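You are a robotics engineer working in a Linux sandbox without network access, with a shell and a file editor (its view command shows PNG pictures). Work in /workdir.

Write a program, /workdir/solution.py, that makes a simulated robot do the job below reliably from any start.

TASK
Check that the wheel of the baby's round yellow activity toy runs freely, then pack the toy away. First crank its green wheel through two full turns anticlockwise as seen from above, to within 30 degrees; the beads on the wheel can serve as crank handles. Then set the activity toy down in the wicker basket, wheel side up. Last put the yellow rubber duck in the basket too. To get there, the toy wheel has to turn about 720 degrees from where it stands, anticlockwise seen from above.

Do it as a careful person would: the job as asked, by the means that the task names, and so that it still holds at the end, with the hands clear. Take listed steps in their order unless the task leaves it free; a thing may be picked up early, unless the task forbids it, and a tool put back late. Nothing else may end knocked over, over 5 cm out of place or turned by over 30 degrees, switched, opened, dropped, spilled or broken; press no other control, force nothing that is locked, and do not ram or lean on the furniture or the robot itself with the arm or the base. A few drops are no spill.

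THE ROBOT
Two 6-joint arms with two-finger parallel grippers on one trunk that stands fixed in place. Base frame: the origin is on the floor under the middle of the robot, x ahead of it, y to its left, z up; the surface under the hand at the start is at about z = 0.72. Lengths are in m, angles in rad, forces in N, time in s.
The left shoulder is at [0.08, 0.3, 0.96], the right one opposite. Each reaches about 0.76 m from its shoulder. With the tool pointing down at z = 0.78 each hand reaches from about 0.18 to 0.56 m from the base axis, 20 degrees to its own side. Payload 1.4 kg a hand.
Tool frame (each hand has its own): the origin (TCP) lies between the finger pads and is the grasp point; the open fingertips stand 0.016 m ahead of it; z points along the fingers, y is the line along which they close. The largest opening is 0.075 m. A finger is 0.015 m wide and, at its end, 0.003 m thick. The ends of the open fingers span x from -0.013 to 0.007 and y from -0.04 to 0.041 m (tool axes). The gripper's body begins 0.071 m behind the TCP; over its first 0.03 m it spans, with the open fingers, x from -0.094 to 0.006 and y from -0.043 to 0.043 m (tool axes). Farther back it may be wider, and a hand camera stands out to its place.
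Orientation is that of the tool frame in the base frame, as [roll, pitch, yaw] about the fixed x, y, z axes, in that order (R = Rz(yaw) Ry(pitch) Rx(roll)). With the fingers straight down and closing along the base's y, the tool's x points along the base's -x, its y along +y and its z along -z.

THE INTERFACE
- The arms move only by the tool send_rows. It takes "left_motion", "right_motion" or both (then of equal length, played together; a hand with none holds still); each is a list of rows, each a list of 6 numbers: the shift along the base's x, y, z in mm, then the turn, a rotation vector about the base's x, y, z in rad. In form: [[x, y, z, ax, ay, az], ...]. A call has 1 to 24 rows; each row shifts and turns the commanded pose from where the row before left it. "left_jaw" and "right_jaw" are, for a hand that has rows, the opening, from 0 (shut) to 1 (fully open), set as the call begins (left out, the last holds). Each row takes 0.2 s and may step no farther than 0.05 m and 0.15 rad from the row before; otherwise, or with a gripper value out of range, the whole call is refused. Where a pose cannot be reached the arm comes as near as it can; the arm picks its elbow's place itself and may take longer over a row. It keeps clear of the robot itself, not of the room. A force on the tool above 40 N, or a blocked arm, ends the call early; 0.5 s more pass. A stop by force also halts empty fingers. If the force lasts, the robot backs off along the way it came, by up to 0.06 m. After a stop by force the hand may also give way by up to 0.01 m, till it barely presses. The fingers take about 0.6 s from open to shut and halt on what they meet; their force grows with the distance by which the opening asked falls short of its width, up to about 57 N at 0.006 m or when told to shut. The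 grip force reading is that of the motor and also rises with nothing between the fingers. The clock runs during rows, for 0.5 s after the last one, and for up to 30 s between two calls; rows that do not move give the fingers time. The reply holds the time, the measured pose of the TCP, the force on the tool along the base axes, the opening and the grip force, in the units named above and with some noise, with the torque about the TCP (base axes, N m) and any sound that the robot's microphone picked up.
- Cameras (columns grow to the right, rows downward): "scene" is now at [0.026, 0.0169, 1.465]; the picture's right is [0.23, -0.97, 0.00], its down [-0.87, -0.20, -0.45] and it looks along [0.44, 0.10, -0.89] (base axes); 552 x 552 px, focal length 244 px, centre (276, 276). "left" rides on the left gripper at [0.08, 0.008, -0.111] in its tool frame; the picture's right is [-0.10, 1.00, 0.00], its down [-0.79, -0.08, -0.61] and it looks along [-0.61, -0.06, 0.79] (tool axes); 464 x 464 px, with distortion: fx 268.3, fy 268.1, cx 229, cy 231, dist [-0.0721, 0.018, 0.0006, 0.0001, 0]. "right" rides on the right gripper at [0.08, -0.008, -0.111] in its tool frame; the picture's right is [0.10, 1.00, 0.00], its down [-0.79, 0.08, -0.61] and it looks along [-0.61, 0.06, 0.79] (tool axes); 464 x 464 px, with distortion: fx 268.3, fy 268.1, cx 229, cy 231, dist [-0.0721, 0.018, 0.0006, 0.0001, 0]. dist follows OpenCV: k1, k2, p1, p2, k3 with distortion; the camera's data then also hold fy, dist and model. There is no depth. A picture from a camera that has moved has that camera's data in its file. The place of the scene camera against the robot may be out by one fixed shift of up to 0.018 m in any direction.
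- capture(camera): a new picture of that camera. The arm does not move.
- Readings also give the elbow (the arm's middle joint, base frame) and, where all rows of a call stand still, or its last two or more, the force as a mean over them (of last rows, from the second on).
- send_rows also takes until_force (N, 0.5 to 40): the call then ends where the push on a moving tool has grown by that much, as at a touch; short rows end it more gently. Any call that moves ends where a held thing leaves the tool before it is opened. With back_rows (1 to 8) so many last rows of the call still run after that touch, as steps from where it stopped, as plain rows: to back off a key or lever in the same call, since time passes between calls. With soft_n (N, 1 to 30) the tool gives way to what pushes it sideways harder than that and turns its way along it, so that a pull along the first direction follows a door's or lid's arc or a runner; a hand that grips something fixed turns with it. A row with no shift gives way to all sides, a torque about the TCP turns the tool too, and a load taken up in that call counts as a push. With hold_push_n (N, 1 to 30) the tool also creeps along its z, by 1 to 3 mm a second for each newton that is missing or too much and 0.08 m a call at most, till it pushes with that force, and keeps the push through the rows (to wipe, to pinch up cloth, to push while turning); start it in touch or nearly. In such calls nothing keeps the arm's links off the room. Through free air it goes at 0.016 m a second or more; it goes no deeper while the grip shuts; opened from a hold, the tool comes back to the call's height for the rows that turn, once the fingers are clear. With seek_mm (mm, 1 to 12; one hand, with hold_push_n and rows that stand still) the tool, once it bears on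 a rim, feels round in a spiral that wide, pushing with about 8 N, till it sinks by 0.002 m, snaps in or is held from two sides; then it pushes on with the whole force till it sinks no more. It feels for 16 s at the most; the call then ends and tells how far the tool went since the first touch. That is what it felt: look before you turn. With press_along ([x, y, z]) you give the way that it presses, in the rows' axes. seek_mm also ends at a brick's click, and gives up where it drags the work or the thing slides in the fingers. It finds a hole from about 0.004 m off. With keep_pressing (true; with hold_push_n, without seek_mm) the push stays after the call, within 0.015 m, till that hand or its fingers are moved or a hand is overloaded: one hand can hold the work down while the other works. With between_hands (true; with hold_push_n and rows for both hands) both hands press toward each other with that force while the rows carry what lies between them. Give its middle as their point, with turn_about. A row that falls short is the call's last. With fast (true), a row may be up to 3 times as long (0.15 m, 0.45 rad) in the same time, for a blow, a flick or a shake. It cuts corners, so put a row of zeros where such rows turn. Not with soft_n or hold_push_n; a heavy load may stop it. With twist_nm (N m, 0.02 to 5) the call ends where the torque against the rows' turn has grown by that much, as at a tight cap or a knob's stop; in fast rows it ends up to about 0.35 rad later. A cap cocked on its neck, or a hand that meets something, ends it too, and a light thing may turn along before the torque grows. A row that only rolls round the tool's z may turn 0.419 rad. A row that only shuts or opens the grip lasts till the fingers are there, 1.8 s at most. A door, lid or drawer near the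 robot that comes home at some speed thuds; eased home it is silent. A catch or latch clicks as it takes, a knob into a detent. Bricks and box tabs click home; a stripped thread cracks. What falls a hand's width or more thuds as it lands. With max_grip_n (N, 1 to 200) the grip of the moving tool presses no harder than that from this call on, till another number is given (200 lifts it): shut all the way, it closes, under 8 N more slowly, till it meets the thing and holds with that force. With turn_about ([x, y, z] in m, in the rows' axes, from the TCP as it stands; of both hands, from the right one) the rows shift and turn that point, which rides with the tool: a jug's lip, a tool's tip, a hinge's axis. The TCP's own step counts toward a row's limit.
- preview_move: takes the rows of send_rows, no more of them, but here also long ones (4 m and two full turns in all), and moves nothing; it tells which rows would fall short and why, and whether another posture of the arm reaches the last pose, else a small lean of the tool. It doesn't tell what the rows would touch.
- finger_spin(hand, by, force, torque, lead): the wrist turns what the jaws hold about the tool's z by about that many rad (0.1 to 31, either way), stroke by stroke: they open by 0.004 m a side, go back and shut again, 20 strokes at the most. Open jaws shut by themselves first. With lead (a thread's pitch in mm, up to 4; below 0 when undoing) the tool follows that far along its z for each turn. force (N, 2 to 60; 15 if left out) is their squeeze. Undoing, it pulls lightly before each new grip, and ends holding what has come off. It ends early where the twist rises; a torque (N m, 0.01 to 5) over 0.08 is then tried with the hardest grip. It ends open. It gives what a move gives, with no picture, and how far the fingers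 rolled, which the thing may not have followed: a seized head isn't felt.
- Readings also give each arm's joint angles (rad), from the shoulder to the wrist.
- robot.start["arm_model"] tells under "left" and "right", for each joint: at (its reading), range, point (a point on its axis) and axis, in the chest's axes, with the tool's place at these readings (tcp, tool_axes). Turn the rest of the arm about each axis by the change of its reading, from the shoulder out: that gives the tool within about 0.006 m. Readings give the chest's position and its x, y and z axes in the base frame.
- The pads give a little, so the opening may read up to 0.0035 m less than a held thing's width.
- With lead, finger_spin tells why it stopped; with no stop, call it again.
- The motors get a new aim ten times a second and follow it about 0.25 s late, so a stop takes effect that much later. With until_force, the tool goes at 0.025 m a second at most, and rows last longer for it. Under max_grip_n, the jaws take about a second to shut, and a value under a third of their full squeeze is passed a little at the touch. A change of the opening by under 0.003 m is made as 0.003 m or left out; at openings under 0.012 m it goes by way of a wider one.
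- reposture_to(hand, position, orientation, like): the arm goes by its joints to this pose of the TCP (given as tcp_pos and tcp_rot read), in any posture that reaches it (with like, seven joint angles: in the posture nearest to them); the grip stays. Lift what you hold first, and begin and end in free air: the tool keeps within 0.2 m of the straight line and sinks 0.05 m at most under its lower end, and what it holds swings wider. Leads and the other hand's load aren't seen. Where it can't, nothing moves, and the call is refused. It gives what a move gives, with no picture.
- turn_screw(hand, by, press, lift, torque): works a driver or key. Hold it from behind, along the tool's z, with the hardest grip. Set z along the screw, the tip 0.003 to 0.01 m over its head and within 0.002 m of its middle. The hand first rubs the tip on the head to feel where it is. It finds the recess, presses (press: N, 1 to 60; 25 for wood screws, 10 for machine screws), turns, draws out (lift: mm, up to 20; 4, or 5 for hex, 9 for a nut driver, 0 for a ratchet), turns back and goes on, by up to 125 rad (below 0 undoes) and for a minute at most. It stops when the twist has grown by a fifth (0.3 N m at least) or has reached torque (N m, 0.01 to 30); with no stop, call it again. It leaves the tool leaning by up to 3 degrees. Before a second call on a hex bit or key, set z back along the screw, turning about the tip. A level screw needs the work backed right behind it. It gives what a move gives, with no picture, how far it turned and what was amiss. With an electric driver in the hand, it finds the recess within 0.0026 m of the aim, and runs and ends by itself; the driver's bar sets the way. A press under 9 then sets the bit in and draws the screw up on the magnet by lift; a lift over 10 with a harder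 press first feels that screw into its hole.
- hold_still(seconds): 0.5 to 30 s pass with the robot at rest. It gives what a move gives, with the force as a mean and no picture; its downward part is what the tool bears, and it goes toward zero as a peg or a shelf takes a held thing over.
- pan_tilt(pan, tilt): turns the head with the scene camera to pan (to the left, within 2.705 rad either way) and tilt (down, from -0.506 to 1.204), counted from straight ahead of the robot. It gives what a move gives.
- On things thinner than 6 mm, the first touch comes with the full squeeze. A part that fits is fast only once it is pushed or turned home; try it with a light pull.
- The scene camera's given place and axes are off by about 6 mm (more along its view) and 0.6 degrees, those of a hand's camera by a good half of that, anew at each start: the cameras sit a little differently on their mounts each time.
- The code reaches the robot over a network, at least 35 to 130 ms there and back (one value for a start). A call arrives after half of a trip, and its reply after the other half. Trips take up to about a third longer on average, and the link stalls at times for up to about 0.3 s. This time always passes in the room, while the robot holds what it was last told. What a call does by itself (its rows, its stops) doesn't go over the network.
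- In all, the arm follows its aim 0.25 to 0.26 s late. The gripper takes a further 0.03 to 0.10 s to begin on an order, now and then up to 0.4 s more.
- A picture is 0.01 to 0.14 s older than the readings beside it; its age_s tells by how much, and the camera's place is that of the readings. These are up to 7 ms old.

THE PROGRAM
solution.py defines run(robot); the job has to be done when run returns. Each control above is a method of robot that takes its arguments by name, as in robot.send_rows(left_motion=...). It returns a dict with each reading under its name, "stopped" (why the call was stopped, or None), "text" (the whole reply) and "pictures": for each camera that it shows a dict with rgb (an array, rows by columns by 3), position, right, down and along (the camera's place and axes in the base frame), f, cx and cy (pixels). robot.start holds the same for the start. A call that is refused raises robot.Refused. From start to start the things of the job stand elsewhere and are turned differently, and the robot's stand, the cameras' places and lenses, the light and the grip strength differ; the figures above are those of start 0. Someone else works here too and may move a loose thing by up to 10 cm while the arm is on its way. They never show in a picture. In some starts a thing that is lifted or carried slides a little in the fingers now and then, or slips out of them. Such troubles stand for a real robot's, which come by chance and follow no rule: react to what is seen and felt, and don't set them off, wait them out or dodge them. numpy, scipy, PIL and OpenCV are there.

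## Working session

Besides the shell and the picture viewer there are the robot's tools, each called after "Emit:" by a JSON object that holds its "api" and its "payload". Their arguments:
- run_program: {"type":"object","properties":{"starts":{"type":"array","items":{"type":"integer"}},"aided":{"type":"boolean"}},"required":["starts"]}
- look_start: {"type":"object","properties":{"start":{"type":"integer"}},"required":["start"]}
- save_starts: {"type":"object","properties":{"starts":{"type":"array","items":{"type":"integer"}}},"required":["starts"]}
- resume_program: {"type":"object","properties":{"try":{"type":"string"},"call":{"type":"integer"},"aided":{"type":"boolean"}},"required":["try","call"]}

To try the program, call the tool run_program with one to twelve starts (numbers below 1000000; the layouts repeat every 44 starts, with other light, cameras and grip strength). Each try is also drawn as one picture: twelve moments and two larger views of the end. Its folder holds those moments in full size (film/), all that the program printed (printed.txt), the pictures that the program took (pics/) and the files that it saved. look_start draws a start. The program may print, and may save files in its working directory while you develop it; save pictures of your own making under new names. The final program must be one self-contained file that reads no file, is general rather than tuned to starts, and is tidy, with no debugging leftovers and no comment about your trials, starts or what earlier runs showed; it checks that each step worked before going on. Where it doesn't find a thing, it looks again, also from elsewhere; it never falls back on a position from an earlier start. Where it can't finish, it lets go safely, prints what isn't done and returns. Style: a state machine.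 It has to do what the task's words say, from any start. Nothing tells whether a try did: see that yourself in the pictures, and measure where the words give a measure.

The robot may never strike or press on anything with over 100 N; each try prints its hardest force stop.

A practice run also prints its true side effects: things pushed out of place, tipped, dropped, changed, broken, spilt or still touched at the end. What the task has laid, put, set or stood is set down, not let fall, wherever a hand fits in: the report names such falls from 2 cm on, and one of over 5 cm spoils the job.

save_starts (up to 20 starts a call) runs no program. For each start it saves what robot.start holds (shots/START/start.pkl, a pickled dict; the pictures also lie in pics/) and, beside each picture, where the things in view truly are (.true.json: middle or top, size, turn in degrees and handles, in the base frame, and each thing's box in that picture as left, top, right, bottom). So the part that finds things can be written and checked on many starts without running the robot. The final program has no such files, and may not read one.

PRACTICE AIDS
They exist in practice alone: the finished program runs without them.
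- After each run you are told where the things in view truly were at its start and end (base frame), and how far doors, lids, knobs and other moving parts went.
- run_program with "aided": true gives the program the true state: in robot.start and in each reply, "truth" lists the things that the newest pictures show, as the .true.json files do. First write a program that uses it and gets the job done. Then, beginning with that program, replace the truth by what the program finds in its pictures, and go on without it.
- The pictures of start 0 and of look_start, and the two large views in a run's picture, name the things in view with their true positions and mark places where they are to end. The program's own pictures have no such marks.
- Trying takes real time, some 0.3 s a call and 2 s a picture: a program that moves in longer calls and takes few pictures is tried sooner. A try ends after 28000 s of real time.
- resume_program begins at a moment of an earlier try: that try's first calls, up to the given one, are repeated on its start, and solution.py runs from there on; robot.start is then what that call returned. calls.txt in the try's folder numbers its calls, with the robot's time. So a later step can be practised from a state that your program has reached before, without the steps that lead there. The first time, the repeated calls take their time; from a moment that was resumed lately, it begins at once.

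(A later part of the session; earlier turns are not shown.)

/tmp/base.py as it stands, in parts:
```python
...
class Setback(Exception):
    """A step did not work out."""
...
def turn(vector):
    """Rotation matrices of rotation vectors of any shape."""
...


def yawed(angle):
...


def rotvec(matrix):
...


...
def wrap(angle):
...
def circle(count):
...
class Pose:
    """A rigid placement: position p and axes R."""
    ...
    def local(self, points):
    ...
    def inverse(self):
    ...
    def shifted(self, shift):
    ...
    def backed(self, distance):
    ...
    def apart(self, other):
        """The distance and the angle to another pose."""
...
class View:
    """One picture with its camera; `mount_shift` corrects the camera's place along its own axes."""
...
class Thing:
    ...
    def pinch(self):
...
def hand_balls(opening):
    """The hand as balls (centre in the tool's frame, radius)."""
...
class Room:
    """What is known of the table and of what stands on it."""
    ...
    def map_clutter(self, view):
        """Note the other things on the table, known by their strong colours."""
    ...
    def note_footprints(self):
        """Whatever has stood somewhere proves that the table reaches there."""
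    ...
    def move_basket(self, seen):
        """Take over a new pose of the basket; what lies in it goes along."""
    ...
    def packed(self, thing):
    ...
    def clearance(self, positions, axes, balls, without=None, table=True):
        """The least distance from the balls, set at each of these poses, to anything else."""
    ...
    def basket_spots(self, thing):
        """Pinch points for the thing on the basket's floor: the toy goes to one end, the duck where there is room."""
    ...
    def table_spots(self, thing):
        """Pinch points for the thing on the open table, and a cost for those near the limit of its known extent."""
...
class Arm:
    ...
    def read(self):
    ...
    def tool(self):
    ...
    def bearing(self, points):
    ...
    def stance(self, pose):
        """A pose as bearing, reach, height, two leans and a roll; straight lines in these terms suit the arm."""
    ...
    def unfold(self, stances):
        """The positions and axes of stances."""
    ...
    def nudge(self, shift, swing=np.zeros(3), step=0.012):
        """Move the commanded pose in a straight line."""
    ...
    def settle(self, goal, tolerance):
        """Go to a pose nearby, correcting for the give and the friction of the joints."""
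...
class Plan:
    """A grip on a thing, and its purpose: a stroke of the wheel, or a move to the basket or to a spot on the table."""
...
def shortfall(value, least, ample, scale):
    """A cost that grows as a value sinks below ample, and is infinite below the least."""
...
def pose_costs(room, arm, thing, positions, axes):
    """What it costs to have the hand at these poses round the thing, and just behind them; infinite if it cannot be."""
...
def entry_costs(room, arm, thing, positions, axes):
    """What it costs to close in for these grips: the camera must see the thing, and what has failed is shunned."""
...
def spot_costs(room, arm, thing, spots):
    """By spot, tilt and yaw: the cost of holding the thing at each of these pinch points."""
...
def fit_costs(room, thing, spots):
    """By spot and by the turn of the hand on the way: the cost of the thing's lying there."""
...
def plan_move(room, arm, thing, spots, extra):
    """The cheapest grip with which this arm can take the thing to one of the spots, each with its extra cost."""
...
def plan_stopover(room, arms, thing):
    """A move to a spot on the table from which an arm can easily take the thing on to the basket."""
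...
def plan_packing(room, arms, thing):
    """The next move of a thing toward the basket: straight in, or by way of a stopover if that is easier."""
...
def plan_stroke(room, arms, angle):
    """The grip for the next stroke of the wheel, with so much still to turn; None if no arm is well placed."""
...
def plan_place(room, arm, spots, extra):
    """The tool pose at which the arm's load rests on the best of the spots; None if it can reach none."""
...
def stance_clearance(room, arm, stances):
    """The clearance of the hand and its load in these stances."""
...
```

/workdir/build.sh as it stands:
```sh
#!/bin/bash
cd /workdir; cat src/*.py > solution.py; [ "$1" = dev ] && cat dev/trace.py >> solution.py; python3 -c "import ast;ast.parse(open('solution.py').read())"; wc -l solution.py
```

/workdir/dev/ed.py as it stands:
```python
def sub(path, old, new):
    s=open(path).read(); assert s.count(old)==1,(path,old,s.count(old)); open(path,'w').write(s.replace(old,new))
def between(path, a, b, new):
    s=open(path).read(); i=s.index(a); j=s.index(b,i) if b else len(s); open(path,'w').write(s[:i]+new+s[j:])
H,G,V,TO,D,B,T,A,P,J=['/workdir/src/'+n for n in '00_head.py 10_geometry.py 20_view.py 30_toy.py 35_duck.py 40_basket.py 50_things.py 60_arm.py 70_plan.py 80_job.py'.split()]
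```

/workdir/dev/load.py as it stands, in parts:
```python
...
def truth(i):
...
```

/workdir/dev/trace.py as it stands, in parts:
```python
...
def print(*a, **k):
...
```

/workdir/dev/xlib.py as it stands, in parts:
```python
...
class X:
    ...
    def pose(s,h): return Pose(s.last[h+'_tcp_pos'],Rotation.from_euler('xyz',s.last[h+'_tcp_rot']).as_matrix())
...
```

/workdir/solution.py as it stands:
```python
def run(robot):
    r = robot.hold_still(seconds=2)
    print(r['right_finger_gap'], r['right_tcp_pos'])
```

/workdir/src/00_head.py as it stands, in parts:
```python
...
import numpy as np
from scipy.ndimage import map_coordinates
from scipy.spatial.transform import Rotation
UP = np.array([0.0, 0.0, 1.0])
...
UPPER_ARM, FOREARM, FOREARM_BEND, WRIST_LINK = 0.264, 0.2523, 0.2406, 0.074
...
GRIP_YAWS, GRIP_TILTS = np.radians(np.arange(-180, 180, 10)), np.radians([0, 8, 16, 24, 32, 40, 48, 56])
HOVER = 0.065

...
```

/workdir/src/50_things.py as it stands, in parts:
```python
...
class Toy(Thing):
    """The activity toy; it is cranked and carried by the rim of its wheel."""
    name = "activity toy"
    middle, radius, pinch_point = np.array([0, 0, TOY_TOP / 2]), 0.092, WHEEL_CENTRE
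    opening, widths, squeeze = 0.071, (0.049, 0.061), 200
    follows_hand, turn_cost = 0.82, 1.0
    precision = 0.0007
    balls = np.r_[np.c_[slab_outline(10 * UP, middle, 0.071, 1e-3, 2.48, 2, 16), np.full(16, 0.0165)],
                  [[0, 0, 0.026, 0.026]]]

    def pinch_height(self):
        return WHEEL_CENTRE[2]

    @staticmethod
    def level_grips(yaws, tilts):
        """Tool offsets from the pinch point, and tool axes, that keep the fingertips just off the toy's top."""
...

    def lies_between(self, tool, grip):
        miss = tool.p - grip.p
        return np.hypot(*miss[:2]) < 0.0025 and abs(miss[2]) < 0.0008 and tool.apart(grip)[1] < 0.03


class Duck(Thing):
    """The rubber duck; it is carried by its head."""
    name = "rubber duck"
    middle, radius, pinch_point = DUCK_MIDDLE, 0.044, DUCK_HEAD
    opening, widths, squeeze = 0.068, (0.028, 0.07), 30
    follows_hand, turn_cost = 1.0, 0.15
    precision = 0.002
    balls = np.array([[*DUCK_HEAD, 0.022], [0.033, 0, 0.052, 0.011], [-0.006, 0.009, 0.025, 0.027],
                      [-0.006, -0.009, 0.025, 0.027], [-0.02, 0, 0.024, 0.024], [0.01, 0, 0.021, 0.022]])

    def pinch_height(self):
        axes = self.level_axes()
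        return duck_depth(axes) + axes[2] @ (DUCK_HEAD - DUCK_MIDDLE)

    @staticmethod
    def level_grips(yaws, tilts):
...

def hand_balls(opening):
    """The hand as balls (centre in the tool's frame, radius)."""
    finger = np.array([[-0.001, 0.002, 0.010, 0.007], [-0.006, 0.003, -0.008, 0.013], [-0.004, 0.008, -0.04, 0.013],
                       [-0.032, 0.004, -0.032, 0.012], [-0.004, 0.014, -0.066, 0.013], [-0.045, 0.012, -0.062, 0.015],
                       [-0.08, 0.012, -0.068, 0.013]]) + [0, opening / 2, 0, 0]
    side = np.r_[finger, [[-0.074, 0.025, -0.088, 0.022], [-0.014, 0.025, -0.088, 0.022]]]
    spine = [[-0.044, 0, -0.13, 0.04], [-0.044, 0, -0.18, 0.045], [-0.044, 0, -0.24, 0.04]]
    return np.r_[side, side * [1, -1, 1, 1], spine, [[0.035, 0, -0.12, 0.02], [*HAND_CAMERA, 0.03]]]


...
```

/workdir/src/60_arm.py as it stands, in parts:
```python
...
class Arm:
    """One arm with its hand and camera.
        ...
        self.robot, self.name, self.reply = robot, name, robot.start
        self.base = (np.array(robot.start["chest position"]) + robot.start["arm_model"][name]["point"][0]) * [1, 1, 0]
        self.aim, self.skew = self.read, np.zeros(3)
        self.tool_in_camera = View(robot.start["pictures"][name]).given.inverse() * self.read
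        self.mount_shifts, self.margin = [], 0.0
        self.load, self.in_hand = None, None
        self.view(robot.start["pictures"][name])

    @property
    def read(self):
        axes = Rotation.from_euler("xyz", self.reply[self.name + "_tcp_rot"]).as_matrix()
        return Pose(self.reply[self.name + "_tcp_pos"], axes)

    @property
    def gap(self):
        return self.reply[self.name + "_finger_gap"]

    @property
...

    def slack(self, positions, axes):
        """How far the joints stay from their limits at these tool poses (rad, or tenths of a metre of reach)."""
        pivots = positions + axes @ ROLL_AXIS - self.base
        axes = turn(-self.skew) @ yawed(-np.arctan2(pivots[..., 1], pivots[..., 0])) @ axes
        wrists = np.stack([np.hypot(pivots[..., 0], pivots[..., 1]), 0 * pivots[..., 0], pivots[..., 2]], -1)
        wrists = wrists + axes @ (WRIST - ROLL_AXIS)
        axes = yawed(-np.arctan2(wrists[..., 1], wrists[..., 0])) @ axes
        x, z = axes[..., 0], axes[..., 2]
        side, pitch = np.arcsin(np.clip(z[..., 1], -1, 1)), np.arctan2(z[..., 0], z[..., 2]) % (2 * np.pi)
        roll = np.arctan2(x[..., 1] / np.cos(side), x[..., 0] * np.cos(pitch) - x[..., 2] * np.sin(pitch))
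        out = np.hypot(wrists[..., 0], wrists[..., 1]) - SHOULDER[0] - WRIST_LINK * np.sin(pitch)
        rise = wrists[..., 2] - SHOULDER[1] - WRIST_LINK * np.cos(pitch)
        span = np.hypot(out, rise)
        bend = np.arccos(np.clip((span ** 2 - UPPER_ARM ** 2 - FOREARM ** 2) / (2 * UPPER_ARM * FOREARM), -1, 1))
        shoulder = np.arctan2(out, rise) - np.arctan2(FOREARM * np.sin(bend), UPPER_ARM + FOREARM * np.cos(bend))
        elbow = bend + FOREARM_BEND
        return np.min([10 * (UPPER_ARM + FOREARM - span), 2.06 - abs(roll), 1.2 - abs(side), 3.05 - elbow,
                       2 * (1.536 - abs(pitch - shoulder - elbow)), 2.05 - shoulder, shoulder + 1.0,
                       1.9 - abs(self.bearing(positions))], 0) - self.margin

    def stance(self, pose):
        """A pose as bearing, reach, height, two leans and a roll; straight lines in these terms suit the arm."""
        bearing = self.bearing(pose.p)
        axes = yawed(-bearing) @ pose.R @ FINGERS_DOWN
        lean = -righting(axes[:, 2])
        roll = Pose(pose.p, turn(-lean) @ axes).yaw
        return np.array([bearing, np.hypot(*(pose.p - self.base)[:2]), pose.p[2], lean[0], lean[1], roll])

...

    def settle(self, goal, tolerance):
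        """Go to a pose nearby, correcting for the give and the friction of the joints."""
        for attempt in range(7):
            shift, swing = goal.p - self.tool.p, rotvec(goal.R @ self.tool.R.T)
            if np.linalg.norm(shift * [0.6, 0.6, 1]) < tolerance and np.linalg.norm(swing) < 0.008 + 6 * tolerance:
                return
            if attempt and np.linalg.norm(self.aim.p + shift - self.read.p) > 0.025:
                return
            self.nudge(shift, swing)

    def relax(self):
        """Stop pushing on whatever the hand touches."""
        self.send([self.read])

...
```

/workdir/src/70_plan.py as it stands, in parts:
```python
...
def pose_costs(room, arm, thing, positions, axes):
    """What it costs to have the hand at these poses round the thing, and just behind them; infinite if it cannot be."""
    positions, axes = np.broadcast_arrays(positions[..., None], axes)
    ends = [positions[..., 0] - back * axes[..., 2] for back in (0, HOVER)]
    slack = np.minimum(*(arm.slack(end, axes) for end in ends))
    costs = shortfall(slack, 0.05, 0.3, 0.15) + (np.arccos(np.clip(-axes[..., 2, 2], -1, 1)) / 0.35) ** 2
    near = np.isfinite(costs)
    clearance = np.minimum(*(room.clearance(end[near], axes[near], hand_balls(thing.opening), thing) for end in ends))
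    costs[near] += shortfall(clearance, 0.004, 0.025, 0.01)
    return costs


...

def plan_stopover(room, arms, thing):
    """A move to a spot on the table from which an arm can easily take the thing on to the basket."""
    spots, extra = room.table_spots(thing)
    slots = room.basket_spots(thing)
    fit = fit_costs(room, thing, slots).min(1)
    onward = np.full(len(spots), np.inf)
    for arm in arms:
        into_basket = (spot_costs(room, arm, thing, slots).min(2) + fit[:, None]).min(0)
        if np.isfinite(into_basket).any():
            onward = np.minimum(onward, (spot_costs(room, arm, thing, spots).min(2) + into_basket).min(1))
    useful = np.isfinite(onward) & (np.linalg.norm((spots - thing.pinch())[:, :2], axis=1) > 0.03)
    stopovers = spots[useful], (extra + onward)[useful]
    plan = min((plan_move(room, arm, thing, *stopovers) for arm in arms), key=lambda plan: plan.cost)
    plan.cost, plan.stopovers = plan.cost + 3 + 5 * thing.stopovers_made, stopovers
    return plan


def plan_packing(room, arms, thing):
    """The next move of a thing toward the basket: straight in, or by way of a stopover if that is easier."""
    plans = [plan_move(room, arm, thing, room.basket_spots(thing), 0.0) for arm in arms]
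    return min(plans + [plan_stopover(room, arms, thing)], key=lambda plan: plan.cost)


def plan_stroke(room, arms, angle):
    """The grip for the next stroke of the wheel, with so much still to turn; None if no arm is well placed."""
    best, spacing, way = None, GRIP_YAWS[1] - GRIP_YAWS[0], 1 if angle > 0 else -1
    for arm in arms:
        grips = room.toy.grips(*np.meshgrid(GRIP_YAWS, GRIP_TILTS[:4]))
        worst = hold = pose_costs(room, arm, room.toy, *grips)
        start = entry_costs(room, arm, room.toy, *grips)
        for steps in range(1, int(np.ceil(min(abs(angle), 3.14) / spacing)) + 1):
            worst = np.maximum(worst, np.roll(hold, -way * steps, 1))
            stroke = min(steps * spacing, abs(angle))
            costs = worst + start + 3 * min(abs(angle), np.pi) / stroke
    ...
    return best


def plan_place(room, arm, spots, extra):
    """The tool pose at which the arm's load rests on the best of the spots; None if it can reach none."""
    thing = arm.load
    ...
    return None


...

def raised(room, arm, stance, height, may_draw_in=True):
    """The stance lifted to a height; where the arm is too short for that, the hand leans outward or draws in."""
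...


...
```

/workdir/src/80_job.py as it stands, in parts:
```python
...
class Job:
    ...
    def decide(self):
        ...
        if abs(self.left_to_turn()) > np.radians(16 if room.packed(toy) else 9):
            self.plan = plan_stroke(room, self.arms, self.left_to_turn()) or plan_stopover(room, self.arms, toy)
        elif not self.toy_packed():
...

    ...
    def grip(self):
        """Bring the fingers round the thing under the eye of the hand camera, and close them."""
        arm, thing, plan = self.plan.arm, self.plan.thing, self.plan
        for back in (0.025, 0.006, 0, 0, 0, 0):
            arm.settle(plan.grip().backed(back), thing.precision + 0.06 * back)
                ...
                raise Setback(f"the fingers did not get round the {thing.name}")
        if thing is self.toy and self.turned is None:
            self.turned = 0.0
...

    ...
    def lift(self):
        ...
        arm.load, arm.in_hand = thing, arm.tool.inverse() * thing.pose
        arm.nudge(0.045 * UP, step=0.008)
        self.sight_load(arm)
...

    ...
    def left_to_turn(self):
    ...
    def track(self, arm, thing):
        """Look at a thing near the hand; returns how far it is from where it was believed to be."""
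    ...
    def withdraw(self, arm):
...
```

```bash
cd /workdir; cp -r src /tmp/src_before; cat > /tmp/e.py <<'E'
exec(open('/workdir/dev/ed.py').read())
# tolerances
sub(G,'''    @property
    def yaw(self):''','''    def within(self, other, tolerance):
        """Whether another pose is nearer than the three tolerances: sideways, in height and in angle."""
        shift = other.p - self.p
        return (np.array([np.hypot(*shift[:2]), abs(shift[2]), self.apart(other)[1]]) < tolerance).all()

    @property
    def yaw(self):''')
sub(T,"    precision = 0.0007\n","    tolerance = np.array([0.0025, 0.0009, 0.025])\n")
sub(T,"    precision = 0.002\n","    tolerance = np.array([0.004, 0.0035, 0.06])\n")
between(T,'''
    def lies_between(self, tool, grip):
        miss''','\n\nclass Duck','')
between(T,'''
    def lies_between(self, tool, grip):
        return tool''','\n\ndef hand_balls','')
between(A,'    def settle','    def relax','''    def settle(self, goal, tolerance):
        """Go to a pose nearby, correcting for the give and the friction of the joints."""
        for attempt in range(7):
            shift = goal.p - self.tool.p
            straining = attempt and np.linalg.norm(self.aim.p + shift - self.read.p) > 0.025
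            if straining or self.tool.within(goal, tolerance):
                return
            self.nudge(shift, rotvec(goal.R @ self.tool.R.T))

''')
between(J,'        for back in (0.025, 0.006','        if thing is self.toy and self.turned is None','''        for back, leeway in ((0.025, 3), (0.006, 1.6), (0, 1), (0, 1), (0, 1.4), (0, 2)):
            arm.settle(plan.grip().backed(back), 0.7 * leeway * thing.tolerance)
            if self.track(arm, thing) > 0.008:
                self.withdraw(arm)
                return self.decide
            if not back and arm.tool.within(plan.grip(), leeway * thing.tolerance):
                break
        else:
            raise Setback(f"the fingers did not get round the {thing.name}")
''')
# elbow cost
sub(A,'''    def slack(self, positions, axes):
        """How far the joints stay from their limits at these tool poses (rad, or tenths of a metre of reach)."""
''','''    def reserves(self, positions, axes):
        """What is left at these tool poses: first of the reach (tenths of a metre), then of the joints' ranges."""
''')
between(A,'        return np.min([10 * (UPPER_ARM','    def stance(self','''        return np.array([10 * (UPPER_ARM + FOREARM - span), 2.06 - abs(roll), 1.2 - abs(side), 3.05 - elbow,
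                         2 * (1.536 - abs(pitch - shoulder - elbow)), 2.05 - shoulder, shoulder + 1.0,
                         1.9 - abs(self.bearing(positions))]) - self.margin

    def slack(self, positions, axes):
        return self.reserves(positions, axes).min(0)

''')
sub(P,'''    """What it costs to have the hand at these poses round the thing, and just behind them; infinite if it cannot be."""
''','''    """What it costs to have the hand at these poses round the thing, and just behind them; infinite if it cannot be.

    An outstretched arm costs extra, since it jerks when it is to move by a little.
    """
''')
sub(P,'''    slack = np.minimum(*(arm.slack(end, axes) for end in ends))
    costs = shortfall(slack, 0.05, 0.3, 0.15) + (np.arccos(np.clip(-axes[..., 2, 2], -1, 1)) / 0.35) ** 2
''','''    reserves = np.array([arm.reserves(end, axes) for end in ends])
    costs = shortfall(reserves.min((0, 1)), 0.05, 0.3, 0.15) + shortfall(reserves[0, 0], 0, 0.36, 0.12)
    costs += (np.arccos(np.clip(-axes[..., 2, 2], -1, 1)) / 0.35) ** 2
''')
between(P,'def plan_stopover','def plan_packing','''def plan_stopover(room, arms, thing, to_crank=False):
    """A move to a spot on the table from which an arm can easily take the thing on to the basket."""
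    spots, extra = room.table_spots(thing)
    slots = room.basket_spots(thing)
    fit = fit_costs(room, thing, slots).min(1)
    holds = np.array([spot_costs(room, arm, thing, spots) for arm in arms])
    into_basket = np.array([(spot_costs(room, arm, thing, slots).min(2) + fit[:, None]).min(0) for arm in arms])
    onward = (holds.min(3) + into_basket[:, None]).min((0, 2))
    if to_crank:
        onward += maximum_filter1d(holds[:, :, :len(CRANK_TILTS)], 16, mode="wrap").min((0, 2, 3))
    useful = np.isfinite(onward) & (np.linalg.norm((spots - thing.pinch())[:, :2], axis=1) > 0.03)
    stopovers = spots[useful], (extra + onward)[useful]
    plan = min((plan_move(room, arm, thing, *stopovers) for arm in arms), key=lambda plan: plan.cost)
    plan.cost, plan.stopovers = plan.cost + 3 + 5 * thing.stopovers_made, stopovers
    return plan


''')
between(P,'def plan_stroke','def plan_place','''def plan_stroke(room, arm, angle):
    """The cheapest grip with which this arm can make the next stroke of the wheel, with so much still to turn."""
    spacing, way = GRIP_YAWS[1] - GRIP_YAWS[0], 1 if angle > 0 else -1
    grips = room.toy.grips(*np.meshgrid(GRIP_YAWS, CRANK_TILTS))
    worst = hold = pose_costs(room, arm, room.toy, *grips)
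    start, best = entry_costs(room, arm, room.toy, *grips), Plan(np.inf, arm, room.toy, 0.0, 0.0)
    for steps in range(1, int(np.ceil(min(abs(angle), 3.14) / spacing)) + 1):
        worst = np.maximum(worst, np.roll(hold, -way * steps, 1))
        stroke = min(steps * spacing, abs(angle))
        costs = worst + start + 3 * min(abs(angle), np.pi) / stroke
        if stroke >= min(abs(angle), 1.5) and costs.min() < best.cost:
            tilt, yaw = np.unravel_index(costs.argmin(), costs.shape)
            best = Plan(costs.min(), arm, room.toy, GRIP_YAWS[yaw], CRANK_TILTS[tilt], way * stroke)
    return best


def plan_cranking(room, arms, angle):
    """The next stroke of the wheel; a toy that stands awkwardly for it is first moved to a better spot."""
    stroke = min((plan_stroke(room, arm, angle) for arm in arms), key=lambda plan: plan.cost)
    if stroke.cost < 7.5 + 10 * (room.toy.stopovers_made + room.packed(room.toy)):
        return stroke
    stopover = plan_stopover(room, arms, room.toy, to_crank=True)
    return stopover if stopover.cost < 4 * stroke.cost else stroke


''')
sub(P,'def raised(room','''def plan_lift(room, arm):
    """The shift that raises the arm's load off its support and takes it away from whatever is close beside it."""
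    sideways = np.concatenate([[[0, 0]]] + [radius * circle(12) for radius in (0.015, 0.03, 0.045)])
    shifts = np.insert(sideways, 2, 0.045, 1)
    stances = np.array([arm.stance(arm.tool.shifted(shift)) for shift in shifts])
    costs = shortfall(stance_clearance(room, arm, stances), -1, 0.035, 0.01) + np.hypot(*sideways.T) / 0.015
    costs += shortfall(arm.slack(*arm.unfold(stances)), -1, 0.15, 0.04)
    return shifts[costs.argmin()]


def raised(room''')
sub(J,"arm.nudge(0.045 * UP, step=0.008)","arm.nudge(plan_lift(self.room, arm), step=0.008)")
sub(J,"plan_stroke(room, self.arms, self.left_to_turn()) or plan_stopover(room, self.arms, toy)","plan_cranking(room, self.arms, self.left_to_turn())")
sub(H,"from scipy.ndimage import map_coordinates","from scipy.ndimage import map_coordinates, maximum_filter1d")
sub(H,"HOVER = 0.065","CRANK_TILTS, HOVER = GRIP_TILTS[:4], 0.065")
E
python3 /tmp/e.py
cat > dev/t_plan.py <<'E'
exec(open('/workdir/dev/load.py').read())
class R: pass
def tp(t): return Pose([*t['centre'][:2],.72],yawed(np.radians(t['yaw'])))
def show(p): return 'none' if p is None or np.isinf(p.cost) else '%s c%.1f y%.0f t%.0f r%.2f %s'%(p.arm.name[0],p.cost,np.degrees(wrap(p.yaw-p.arm.bearing(p.thing.pinch()))),np.degrees(p.tilt),p.arm.reserves(p.grip().p,p.grip().R)[0],'stroke %.0f'%np.degrees(p.stroke) if p.stroke else 'STOP' if p.stopovers else 'in')
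def carry(room,p):
    th=p.thing; a=p.arm; g=th.grip(p.yaw,p.tilt); a.load=th; a.in_hand=g.inverse()*th.pose
    a.reply=dict(a.reply); a.reply[a.name+'_tcp_pos']=g.p; a.reply[a.name+'_tcp_rot']=Rotation.from_matrix(g.R).as_euler('xyz'); a.reply[a.name+'_finger_gap']=0.05
    side=plan_lift(room,a)[:2]; a.reply=a.robot.start
    q=plan_place(room,a,*(p.stopovers or (room.basket_spots(th),0.))); th.pose=q*a.in_hand; a.load=None
    print('' if not side.any() else 'side%.0f'%(1000*np.linalg.norm(side)),'->',(th.pose.p if p.stopovers else room.basket.local(th.pose.p))[:2].round(2),'clr %.0f'%(1000*room.clearance(q.p,q.R,hand_balls(th.opening),th)),end=' | ')
    room.note_footprints(); th.stopovers_made+=bool(p.stopovers)
for i in map(int,sys.argv[1:]) if sys.argv[1:] else range(20):
    r=R(); r.start=pickle.load(open(f'shots/{i}/start.pkl','rb')); T=truth(i)
    if 'rubber duck' not in T: continue
    arms=[Arm(r,h) for h in ('left','right')]; room=Room(); room.move_basket(tp(T['wicker basket'])); room.toy.pose=tp(T['baby activity toy']); room.duck.pose=tp(T['rubber duck'])
    room.map_clutter(View(r.start['pictures']['scene'])); room.note_footprints(); t0=time.time()
    print(i,'crank:',end=' ')
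    for k in range(3):
        p=plan_cranking(room,arms,12.); print(show(p),end=' ')
        if not p.stopovers or np.isinf(p.cost): break
        print('(stroke %.1f)'%min(plan_stroke(room,a,12.).cost for a in arms),end=''); carry(room,p)
    for th in (room.toy,room.duck):
        print('\n    ',th.name[-4:],end=': ')
        for k in range(3):
            p=plan_packing(room,arms,th); print(show(p),end=' ')
            if np.isinf(p.cost): break
            carry(room,p)
            if not p.stopovers: break
    print(' %.1fs'%(time.time()-t0))
E
(python3 dev/t_plan.py $(seq 0 15) > /tmp/p1.txt 2>&1 &  python3 dev/t_plan.py $(seq 16 31) > /tmp/p2.txt 2>&1; wait); cat /tmp/p1.txt /tmp/p2.txt | sed 's/  */ /g' | cut -c1-230
```

```text
0 crank: r c9.9 y-34 t24 r0.37 STOP (stroke 8.4) -> [ 0.43 -0.04] clr 36 | r c3.5 y-85 t0 r0.76 stroke 180 
 toy: l c4.6 y103 t0 r0.36 in -> [ 0.05 -0. ] clr 23 | 
 duck: r c6.6 y6 t16 r0.32 STOP -> [ 0.42 -0.03] clr 40 | l c3.8 y81 t0 r0.33 in -> [-0.09 0.03] clr 15 | 5.7s
1 crank: r c4.7 y-83 t16 r0.35 stroke 160 
 toy: r c10.1 y-103 t0 r0.40 STOP -> [ 0.4 -0.11] clr 33 | l c6.3 y0 t16 r0.26 in -> [-0.05 -0. ] clr 33 | 
 duck: r c5.9 y-9 t0 r0.54 STOP -> [ 0.4 -0.1] clr 40 | l c4.7 y30 t16 r0.50 in -> [0.09 0.02] clr 15 | 5.2s
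2 crank: r c3.8 y-86 t0 r2.41 stroke 180 
 toy: l c4.2 y102 t0 r0.49 in -> [0.05 0. ] clr 23 | 
 duck: r c9.4 y-26 t24 r0.29 STOP -> [ 0.39 -0.05] clr 34 | l c6.5 y37 t24 r0.83 in -> [-0.1 -0.04] clr 17 | 6.7s
3 crank: r c3.5 y-106 t0 r1.25 stroke 180 
 toy: r c6.4 y-26 t0 r0.77 STOP -> [ 0.42 -0.05] clr 33 | l c4.7 y34 t16 r0.51 in -> [0.05 0. ] clr 43 | 
 duck: r c12.1 y-22 t32 r0.34 STOP -> [ 0.43 -0.05] clr 40 | l c3.8 y3 t8 r0.36 in -> [-0.1 -0.04] clr 14 | 6.9s
4 crank: r c12.7 y-23 t24 r0.33 STOP (stroke 11.0) -> [ 0.48 -0.03] clr 36 | r c3.8 y-83 t8 r0.37 stroke 180 
 toy: l c5.8 y9 t16 r0.27 in -> [-0.05 0. ] clr 43 | 
 duck: r c22.8 y8 t48 r0.14 STOP -> [ 0.44 -0.02] clr 38 | l c4.1 y-102 t0 r0.34 in -> [0.1 0.01] clr 16 | 4.1s
5 crank: r c4.1 y-106 t8 r0.38 stroke 180 
 toy: l c4.9 y27 t16 r0.55 in -> [-0.05 -0. ] clr 37 | 
 duck: r c5.1 y-57 t0 r0.40 STOP -> [ 0.46 -0.02] clr 40 | l c4.4 y-2 t16 r0.59 in -> [0.1 0.04] clr 15 | 4.9s
6 crank: r c3.5 y-103 t0 r1.90 stroke 180 
 toy: r c6.6 y-53 t0 r1.57 STOP -> [ 0.37 -0.1 ] clr 33 | l c4.7 y102 t0 r0.34 in -> [0.05 0. ] clr 23 | 
 duck: r c7.7 y16 t24 r0.51 STOP -> [ 0.36 -0.08] clr 32 | l c3.4 y-90 t0 r0.40 in -> [-0.09 -0.04] clr 17 | 5.5s
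7 crank: r c3.7 y-68 t0 r0.96 stroke 170 
 toy: l c3.7 y66 t0 r0.38 in -> [0.05 0. ] clr 23 | 
 duck: r c8.2 y-3 t16 r0.24 STOP -> [ 0.39 -0.06] clr 40 | l c5.7 y-114 t0 r0.46 in -> [-0.1 0.03] clr 10 | 5.2s
8 crank: r c3.5 y-102 t0 r1.09 stroke 180 
 toy: l c5.4 y46 t16 r0.28 in -> [0.05 0. ] clr 36 | 
 duck: r c14.9 y8 t32 r0.25 STOP -> [ 0.43 -0.02] clr 40 | l c2.9 y103 t0 r0.43 in -> [-0.1 -0.02] clr 16 | 5.0s
9 crank: r c4.8 y-75 t0 r2.90 stroke 180 
 toy: r c3.5 y-65 t0 r2.84 in -> [-0.05 0. ] clr 23 | 
 duck: r c4.4 y-54 t0 r2.40 in -> [ 0.1 -0.03] clr 16 | 2.5s
10 crank: r c3.5 y-107 t0 r1.57 stroke 180 
 toy: l c6.8 y31 t24 r0.40 in -> [-0.05 0. ] clr 43 | 
 duck: r c9.9 y13 t32 r0.44 STOP -> [ 0.45 -0.01] clr 40 | l c3.1 y-99 t0 r0.47 in -> [ 0.1 -0.03] clr 15 | 6.0s
11 crank: r c3.6 y-109 t0 r1.38 stroke 180 
 toy: l c6.5 y39 t24 r0.45 in -> [0.05 0. ] clr 41 | 
 duck: r c12.8 y20 t40 r0.37 STOP -> [ 0.43 -0.04] clr 40 | l c3.1 y-96 t0 r0.42 in -> [-0.1 0.03] clr 17 | 5.7s
12 crank: r c4.9 y-61 t8 r0.29 stroke 170 
 toy: l c6.2 y19 t24 r0.42 in -> [0.05 0. ] clr 42 | 
 duck: r c9.3 y50 t24 r0.35 STOP -> [ 0.44 -0.02] clr 30 | l c5.2 y-102 t0 r0.46 in -> [-0.09 0.04] clr 17 | 4.4s
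13 crank: r c3.5 y-78 t0 r1.32 stroke 180 
 toy: r c7.3 y-68 t0 r1.26 STOP -> [ 0.38 -0.08] clr 29 | l c4.5 y79 t8 r0.36 in -> [ 0.05 -0. ] clr 31 | 
 duck: r c12.9 y17 t40 r0.36 STOP -> [ 0.42 -0.05] clr 40 | l c3.3 y-94 t0 r0.40 in -> [-0.1 0.03] clr 18 | 6.8s
15 crank: r c3.9 y-98 t8 r0.45 stroke 180 
 toy: r c6.6 y-108 t0 r0.55 STOP -> [ 0.43 -0.03] clr 33 | l c3.9 y62 t8 r0.34 in -> [-0.05 0. ] clr 25 | 
 duck: r c4.2 y-37 t0 r0.82 STOP -> [ 0.44 -0.04] clr 40 | l c4.0 y22 t8 r0.32 in -> [0.1 0.04] clr 14 | 5.5s
16 crank: r c3.5 y-77 t0 r1.89 stroke 180 
 toy: l c7.0 y7 t24 r0.55 in -> [0.05 0. ] clr 44 | 
 duck: r c6.2 y19 t16 r0.36 STOP -> [ 0.41 -0.05] clr 28 | l c3.1 y-107 t0 r0.40 in -> [-0.1 -0.02] clr 17 | 4.8s
17 crank: l c3.6 y-71 t0 r0.69 stroke 180 
 toy: l c3.5 y59 t0 r0.61 in -> [ 0.05 -0. ] clr 23 | 
 duck: r c6.0 y43 t0 r1.00 STOP -> [ 0.43 -0.01] clr 40 | l c4.1 y102 t0 r0.59 in -> [-0.09 0.04] clr 13 | 4.3s
18 crank: l c6.9 y-105 t16 r0.45 stroke 110 
 toy: l c4.0 y5 t8 r0.46 in -> [0.05 0. ] clr 27 | 
 duck: r c5.2 y-102 t0 r0.35 STOP -> [ 0.34 -0.13] clr 40 | l c4.1 y-3 t8 r0.31 in -> [-0.1 -0.04] clr 13 | 6.3s
19 crank: l c3.7 y-82 t8 r0.47 stroke 180 
 toy: l c4.1 y38 t8 r0.42 in -> [0.05 0. ] clr 35 | 
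 duck: r c11.2 y4 t32 r0.24 STOP -> [ 0.44 -0.04] clr 40 | l c3.6 y-106 t0 r0.42 in -> [-0.1 0.03] clr 15 | 5.5s
20 crank: r c3.5 y-88 t0 r1.70 stroke 180 
 toy: l c3.7 y-67 t0 r0.42 in -> [0.05 0. ] clr 22 | 
 duck: r c4.7 y67 t0 r1.24 STOP -> [ 0.36 -0.09] clr 40 | l c3.6 y104 t0 r0.45 in -> [-0.1 -0.02] clr 16 | 5.4s
21 crank: r c15.7 y-1 t24 r0.29 STOP (stroke 16.6) -> [ 0.46 -0.09] clr 36 | r c4.9 y-58 t16 r0.95 stroke 150 
 toy: l c6.4 y24 t24 r0.36 in side15 -> [0.05 0. ] clr 40 | 
 duck: r c12.8 y-14 t32 r0.24 STOP -> [ 0.53 -0.14] clr 40 | r c5.2 y-91 t0 r0.42 in -> [-0.1 -0.02] clr 18 | 4.6s
22 crank: l c3.6 y-84 t0 r1.13 stroke 180 
 toy: l c3.6 y46 t0 r0.89 in -> [ 0.05 -0. ] clr 24 | 
 duck: r c8.9 y22 t24 r0.46 STOP -> [ 0.45 -0. ] clr 40 | l c4.5 y69 t16 r0.48 in -> [-0.09 0.02] clr 14 | 6.2s
23 crank: r c3.6 y-104 t0 r1.90 stroke 180 
 toy: r c7.0 y-54 t0 r1.57 STOP -> [ 0.37 -0.09] clr 33 | l c4.1 y101 t0 r0.42 in -> [-0.05 -0. ] clr 23 | 
 duck: r c10.5 y-4 t32 r0.28 STOP -> [ 0.43 -0.05] clr 40 | l c4.1 y-105 t0 r0.46 in -> [ 0.1 -0.01] clr 16 | 7.0s
24 crank: r c3.5 y-86 t0 r0.84 stroke 180 
 toy: l c4.1 y43 t8 r0.33 in -> [ 0.05 -0. ] clr 28 | 
 duck: r c10.6 y18 t32 r0.31 STOP -> [ 0.42 -0.03] clr 40 | l c3.3 y91 t0 r0.39 in -> [-0.1 0.03] clr 17 | 5.1s
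25 crank: l c3.5 y-84 t0 r0.96 stroke 180 
 toy: l c3.9 y6 t0 r0.61 in -> [-0.05 0. ] clr 24 | 
 duck: r c10.7 y-23 t32 r0.42 STOP -> [ 0.46 -0.01] clr 36 | l c4.5 y38 t16 r0.60 in -> [0.09 0.02] clr 14 | 5.6s
26 crank: r c3.5 y-88 t0 r2.23 stroke 180 
 toy: l c5.6 y-0 t16 r0.29 in -> [-0.05 -0. ] clr 27 | 
 duck: r c10.1 y29 t32 r0.37 STOP -> [ 0.39 -0.06] clr 29 | l c3.2 y-90 t0 r0.41 in -> [ 0.1 -0.04] clr 19 | 5.8s
27 crank: r c3.5 y-100 t0 r1.88 stroke 180 
 toy: r c5.4 y-50 t0 r1.55 in -> [ 0.05 -0. ] clr 17 | 
 duck: r c6.4 y-10 t16 r0.31 in -> [-0.09 0.04] clr 13 | 2.8s
28 crank: r c6.6 y-58 t24 r0.35 stroke 120 
 toy: r c8.1 y12 t16 r0.30 STOP -> [ 0.46 -0. ] clr 35 | l c4.2 y107 t0 r0.44 in -> [0.05 0. ] clr 17 | 
 duck: r c4.5 y79 t0 r1.12 STOP -> [ 0.42 -0.06] clr 40 | l c3.0 y104 t0 r0.45 in -> [-0.1 -0.03] clr 15 | 6.1s
29 crank: r c3.7 y-93 t8 r0.66 stroke 180 
 toy: l c5.0 y31 t16 r0.38 in -> [-0.05 0. ] clr 40 | 
 duck: r c5.4 y-25 t8 r0.61 STOP -> [ 0.41 -0.04] clr 40 | l c5.5 y-107 t0 r0.41 in -> [ 0.1 -0.03] clr 16 | 4.2s
30 crank: r c6.4 y-61 t16 r0.31 stroke 120 
 toy: l c6.4 y27 t24 r0.36 in -> [0.05 0. ] clr 42 | 
 duck: r c5.0 y-83 t0 r0.41 STOP -> [ 0.43 -0. ] clr 23 | l c6.0 y0 t8 r0.39 in -> [-0.09 0.02] clr 9 | 4.1s
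31 crank: r c3.5 y-103 t0 r1.16 stroke 180 
 toy: l c4.8 y46 t16 r0.40 in -> [0.05 0. ] clr 43 | 
 duck: r c5.0 y45 t0 r0.57 STOP -> [ 0.39 -0.08] clr 40 | l c3.4 y107 t0 r0.40 in -> [-0.1 0.03] clr 17 | 5.1s
```

```bash
cd /workdir; ./build.sh dev; python3 -m pyflakes solution.py 2>/dev/null | head
```

```text
1751 solution.py
```

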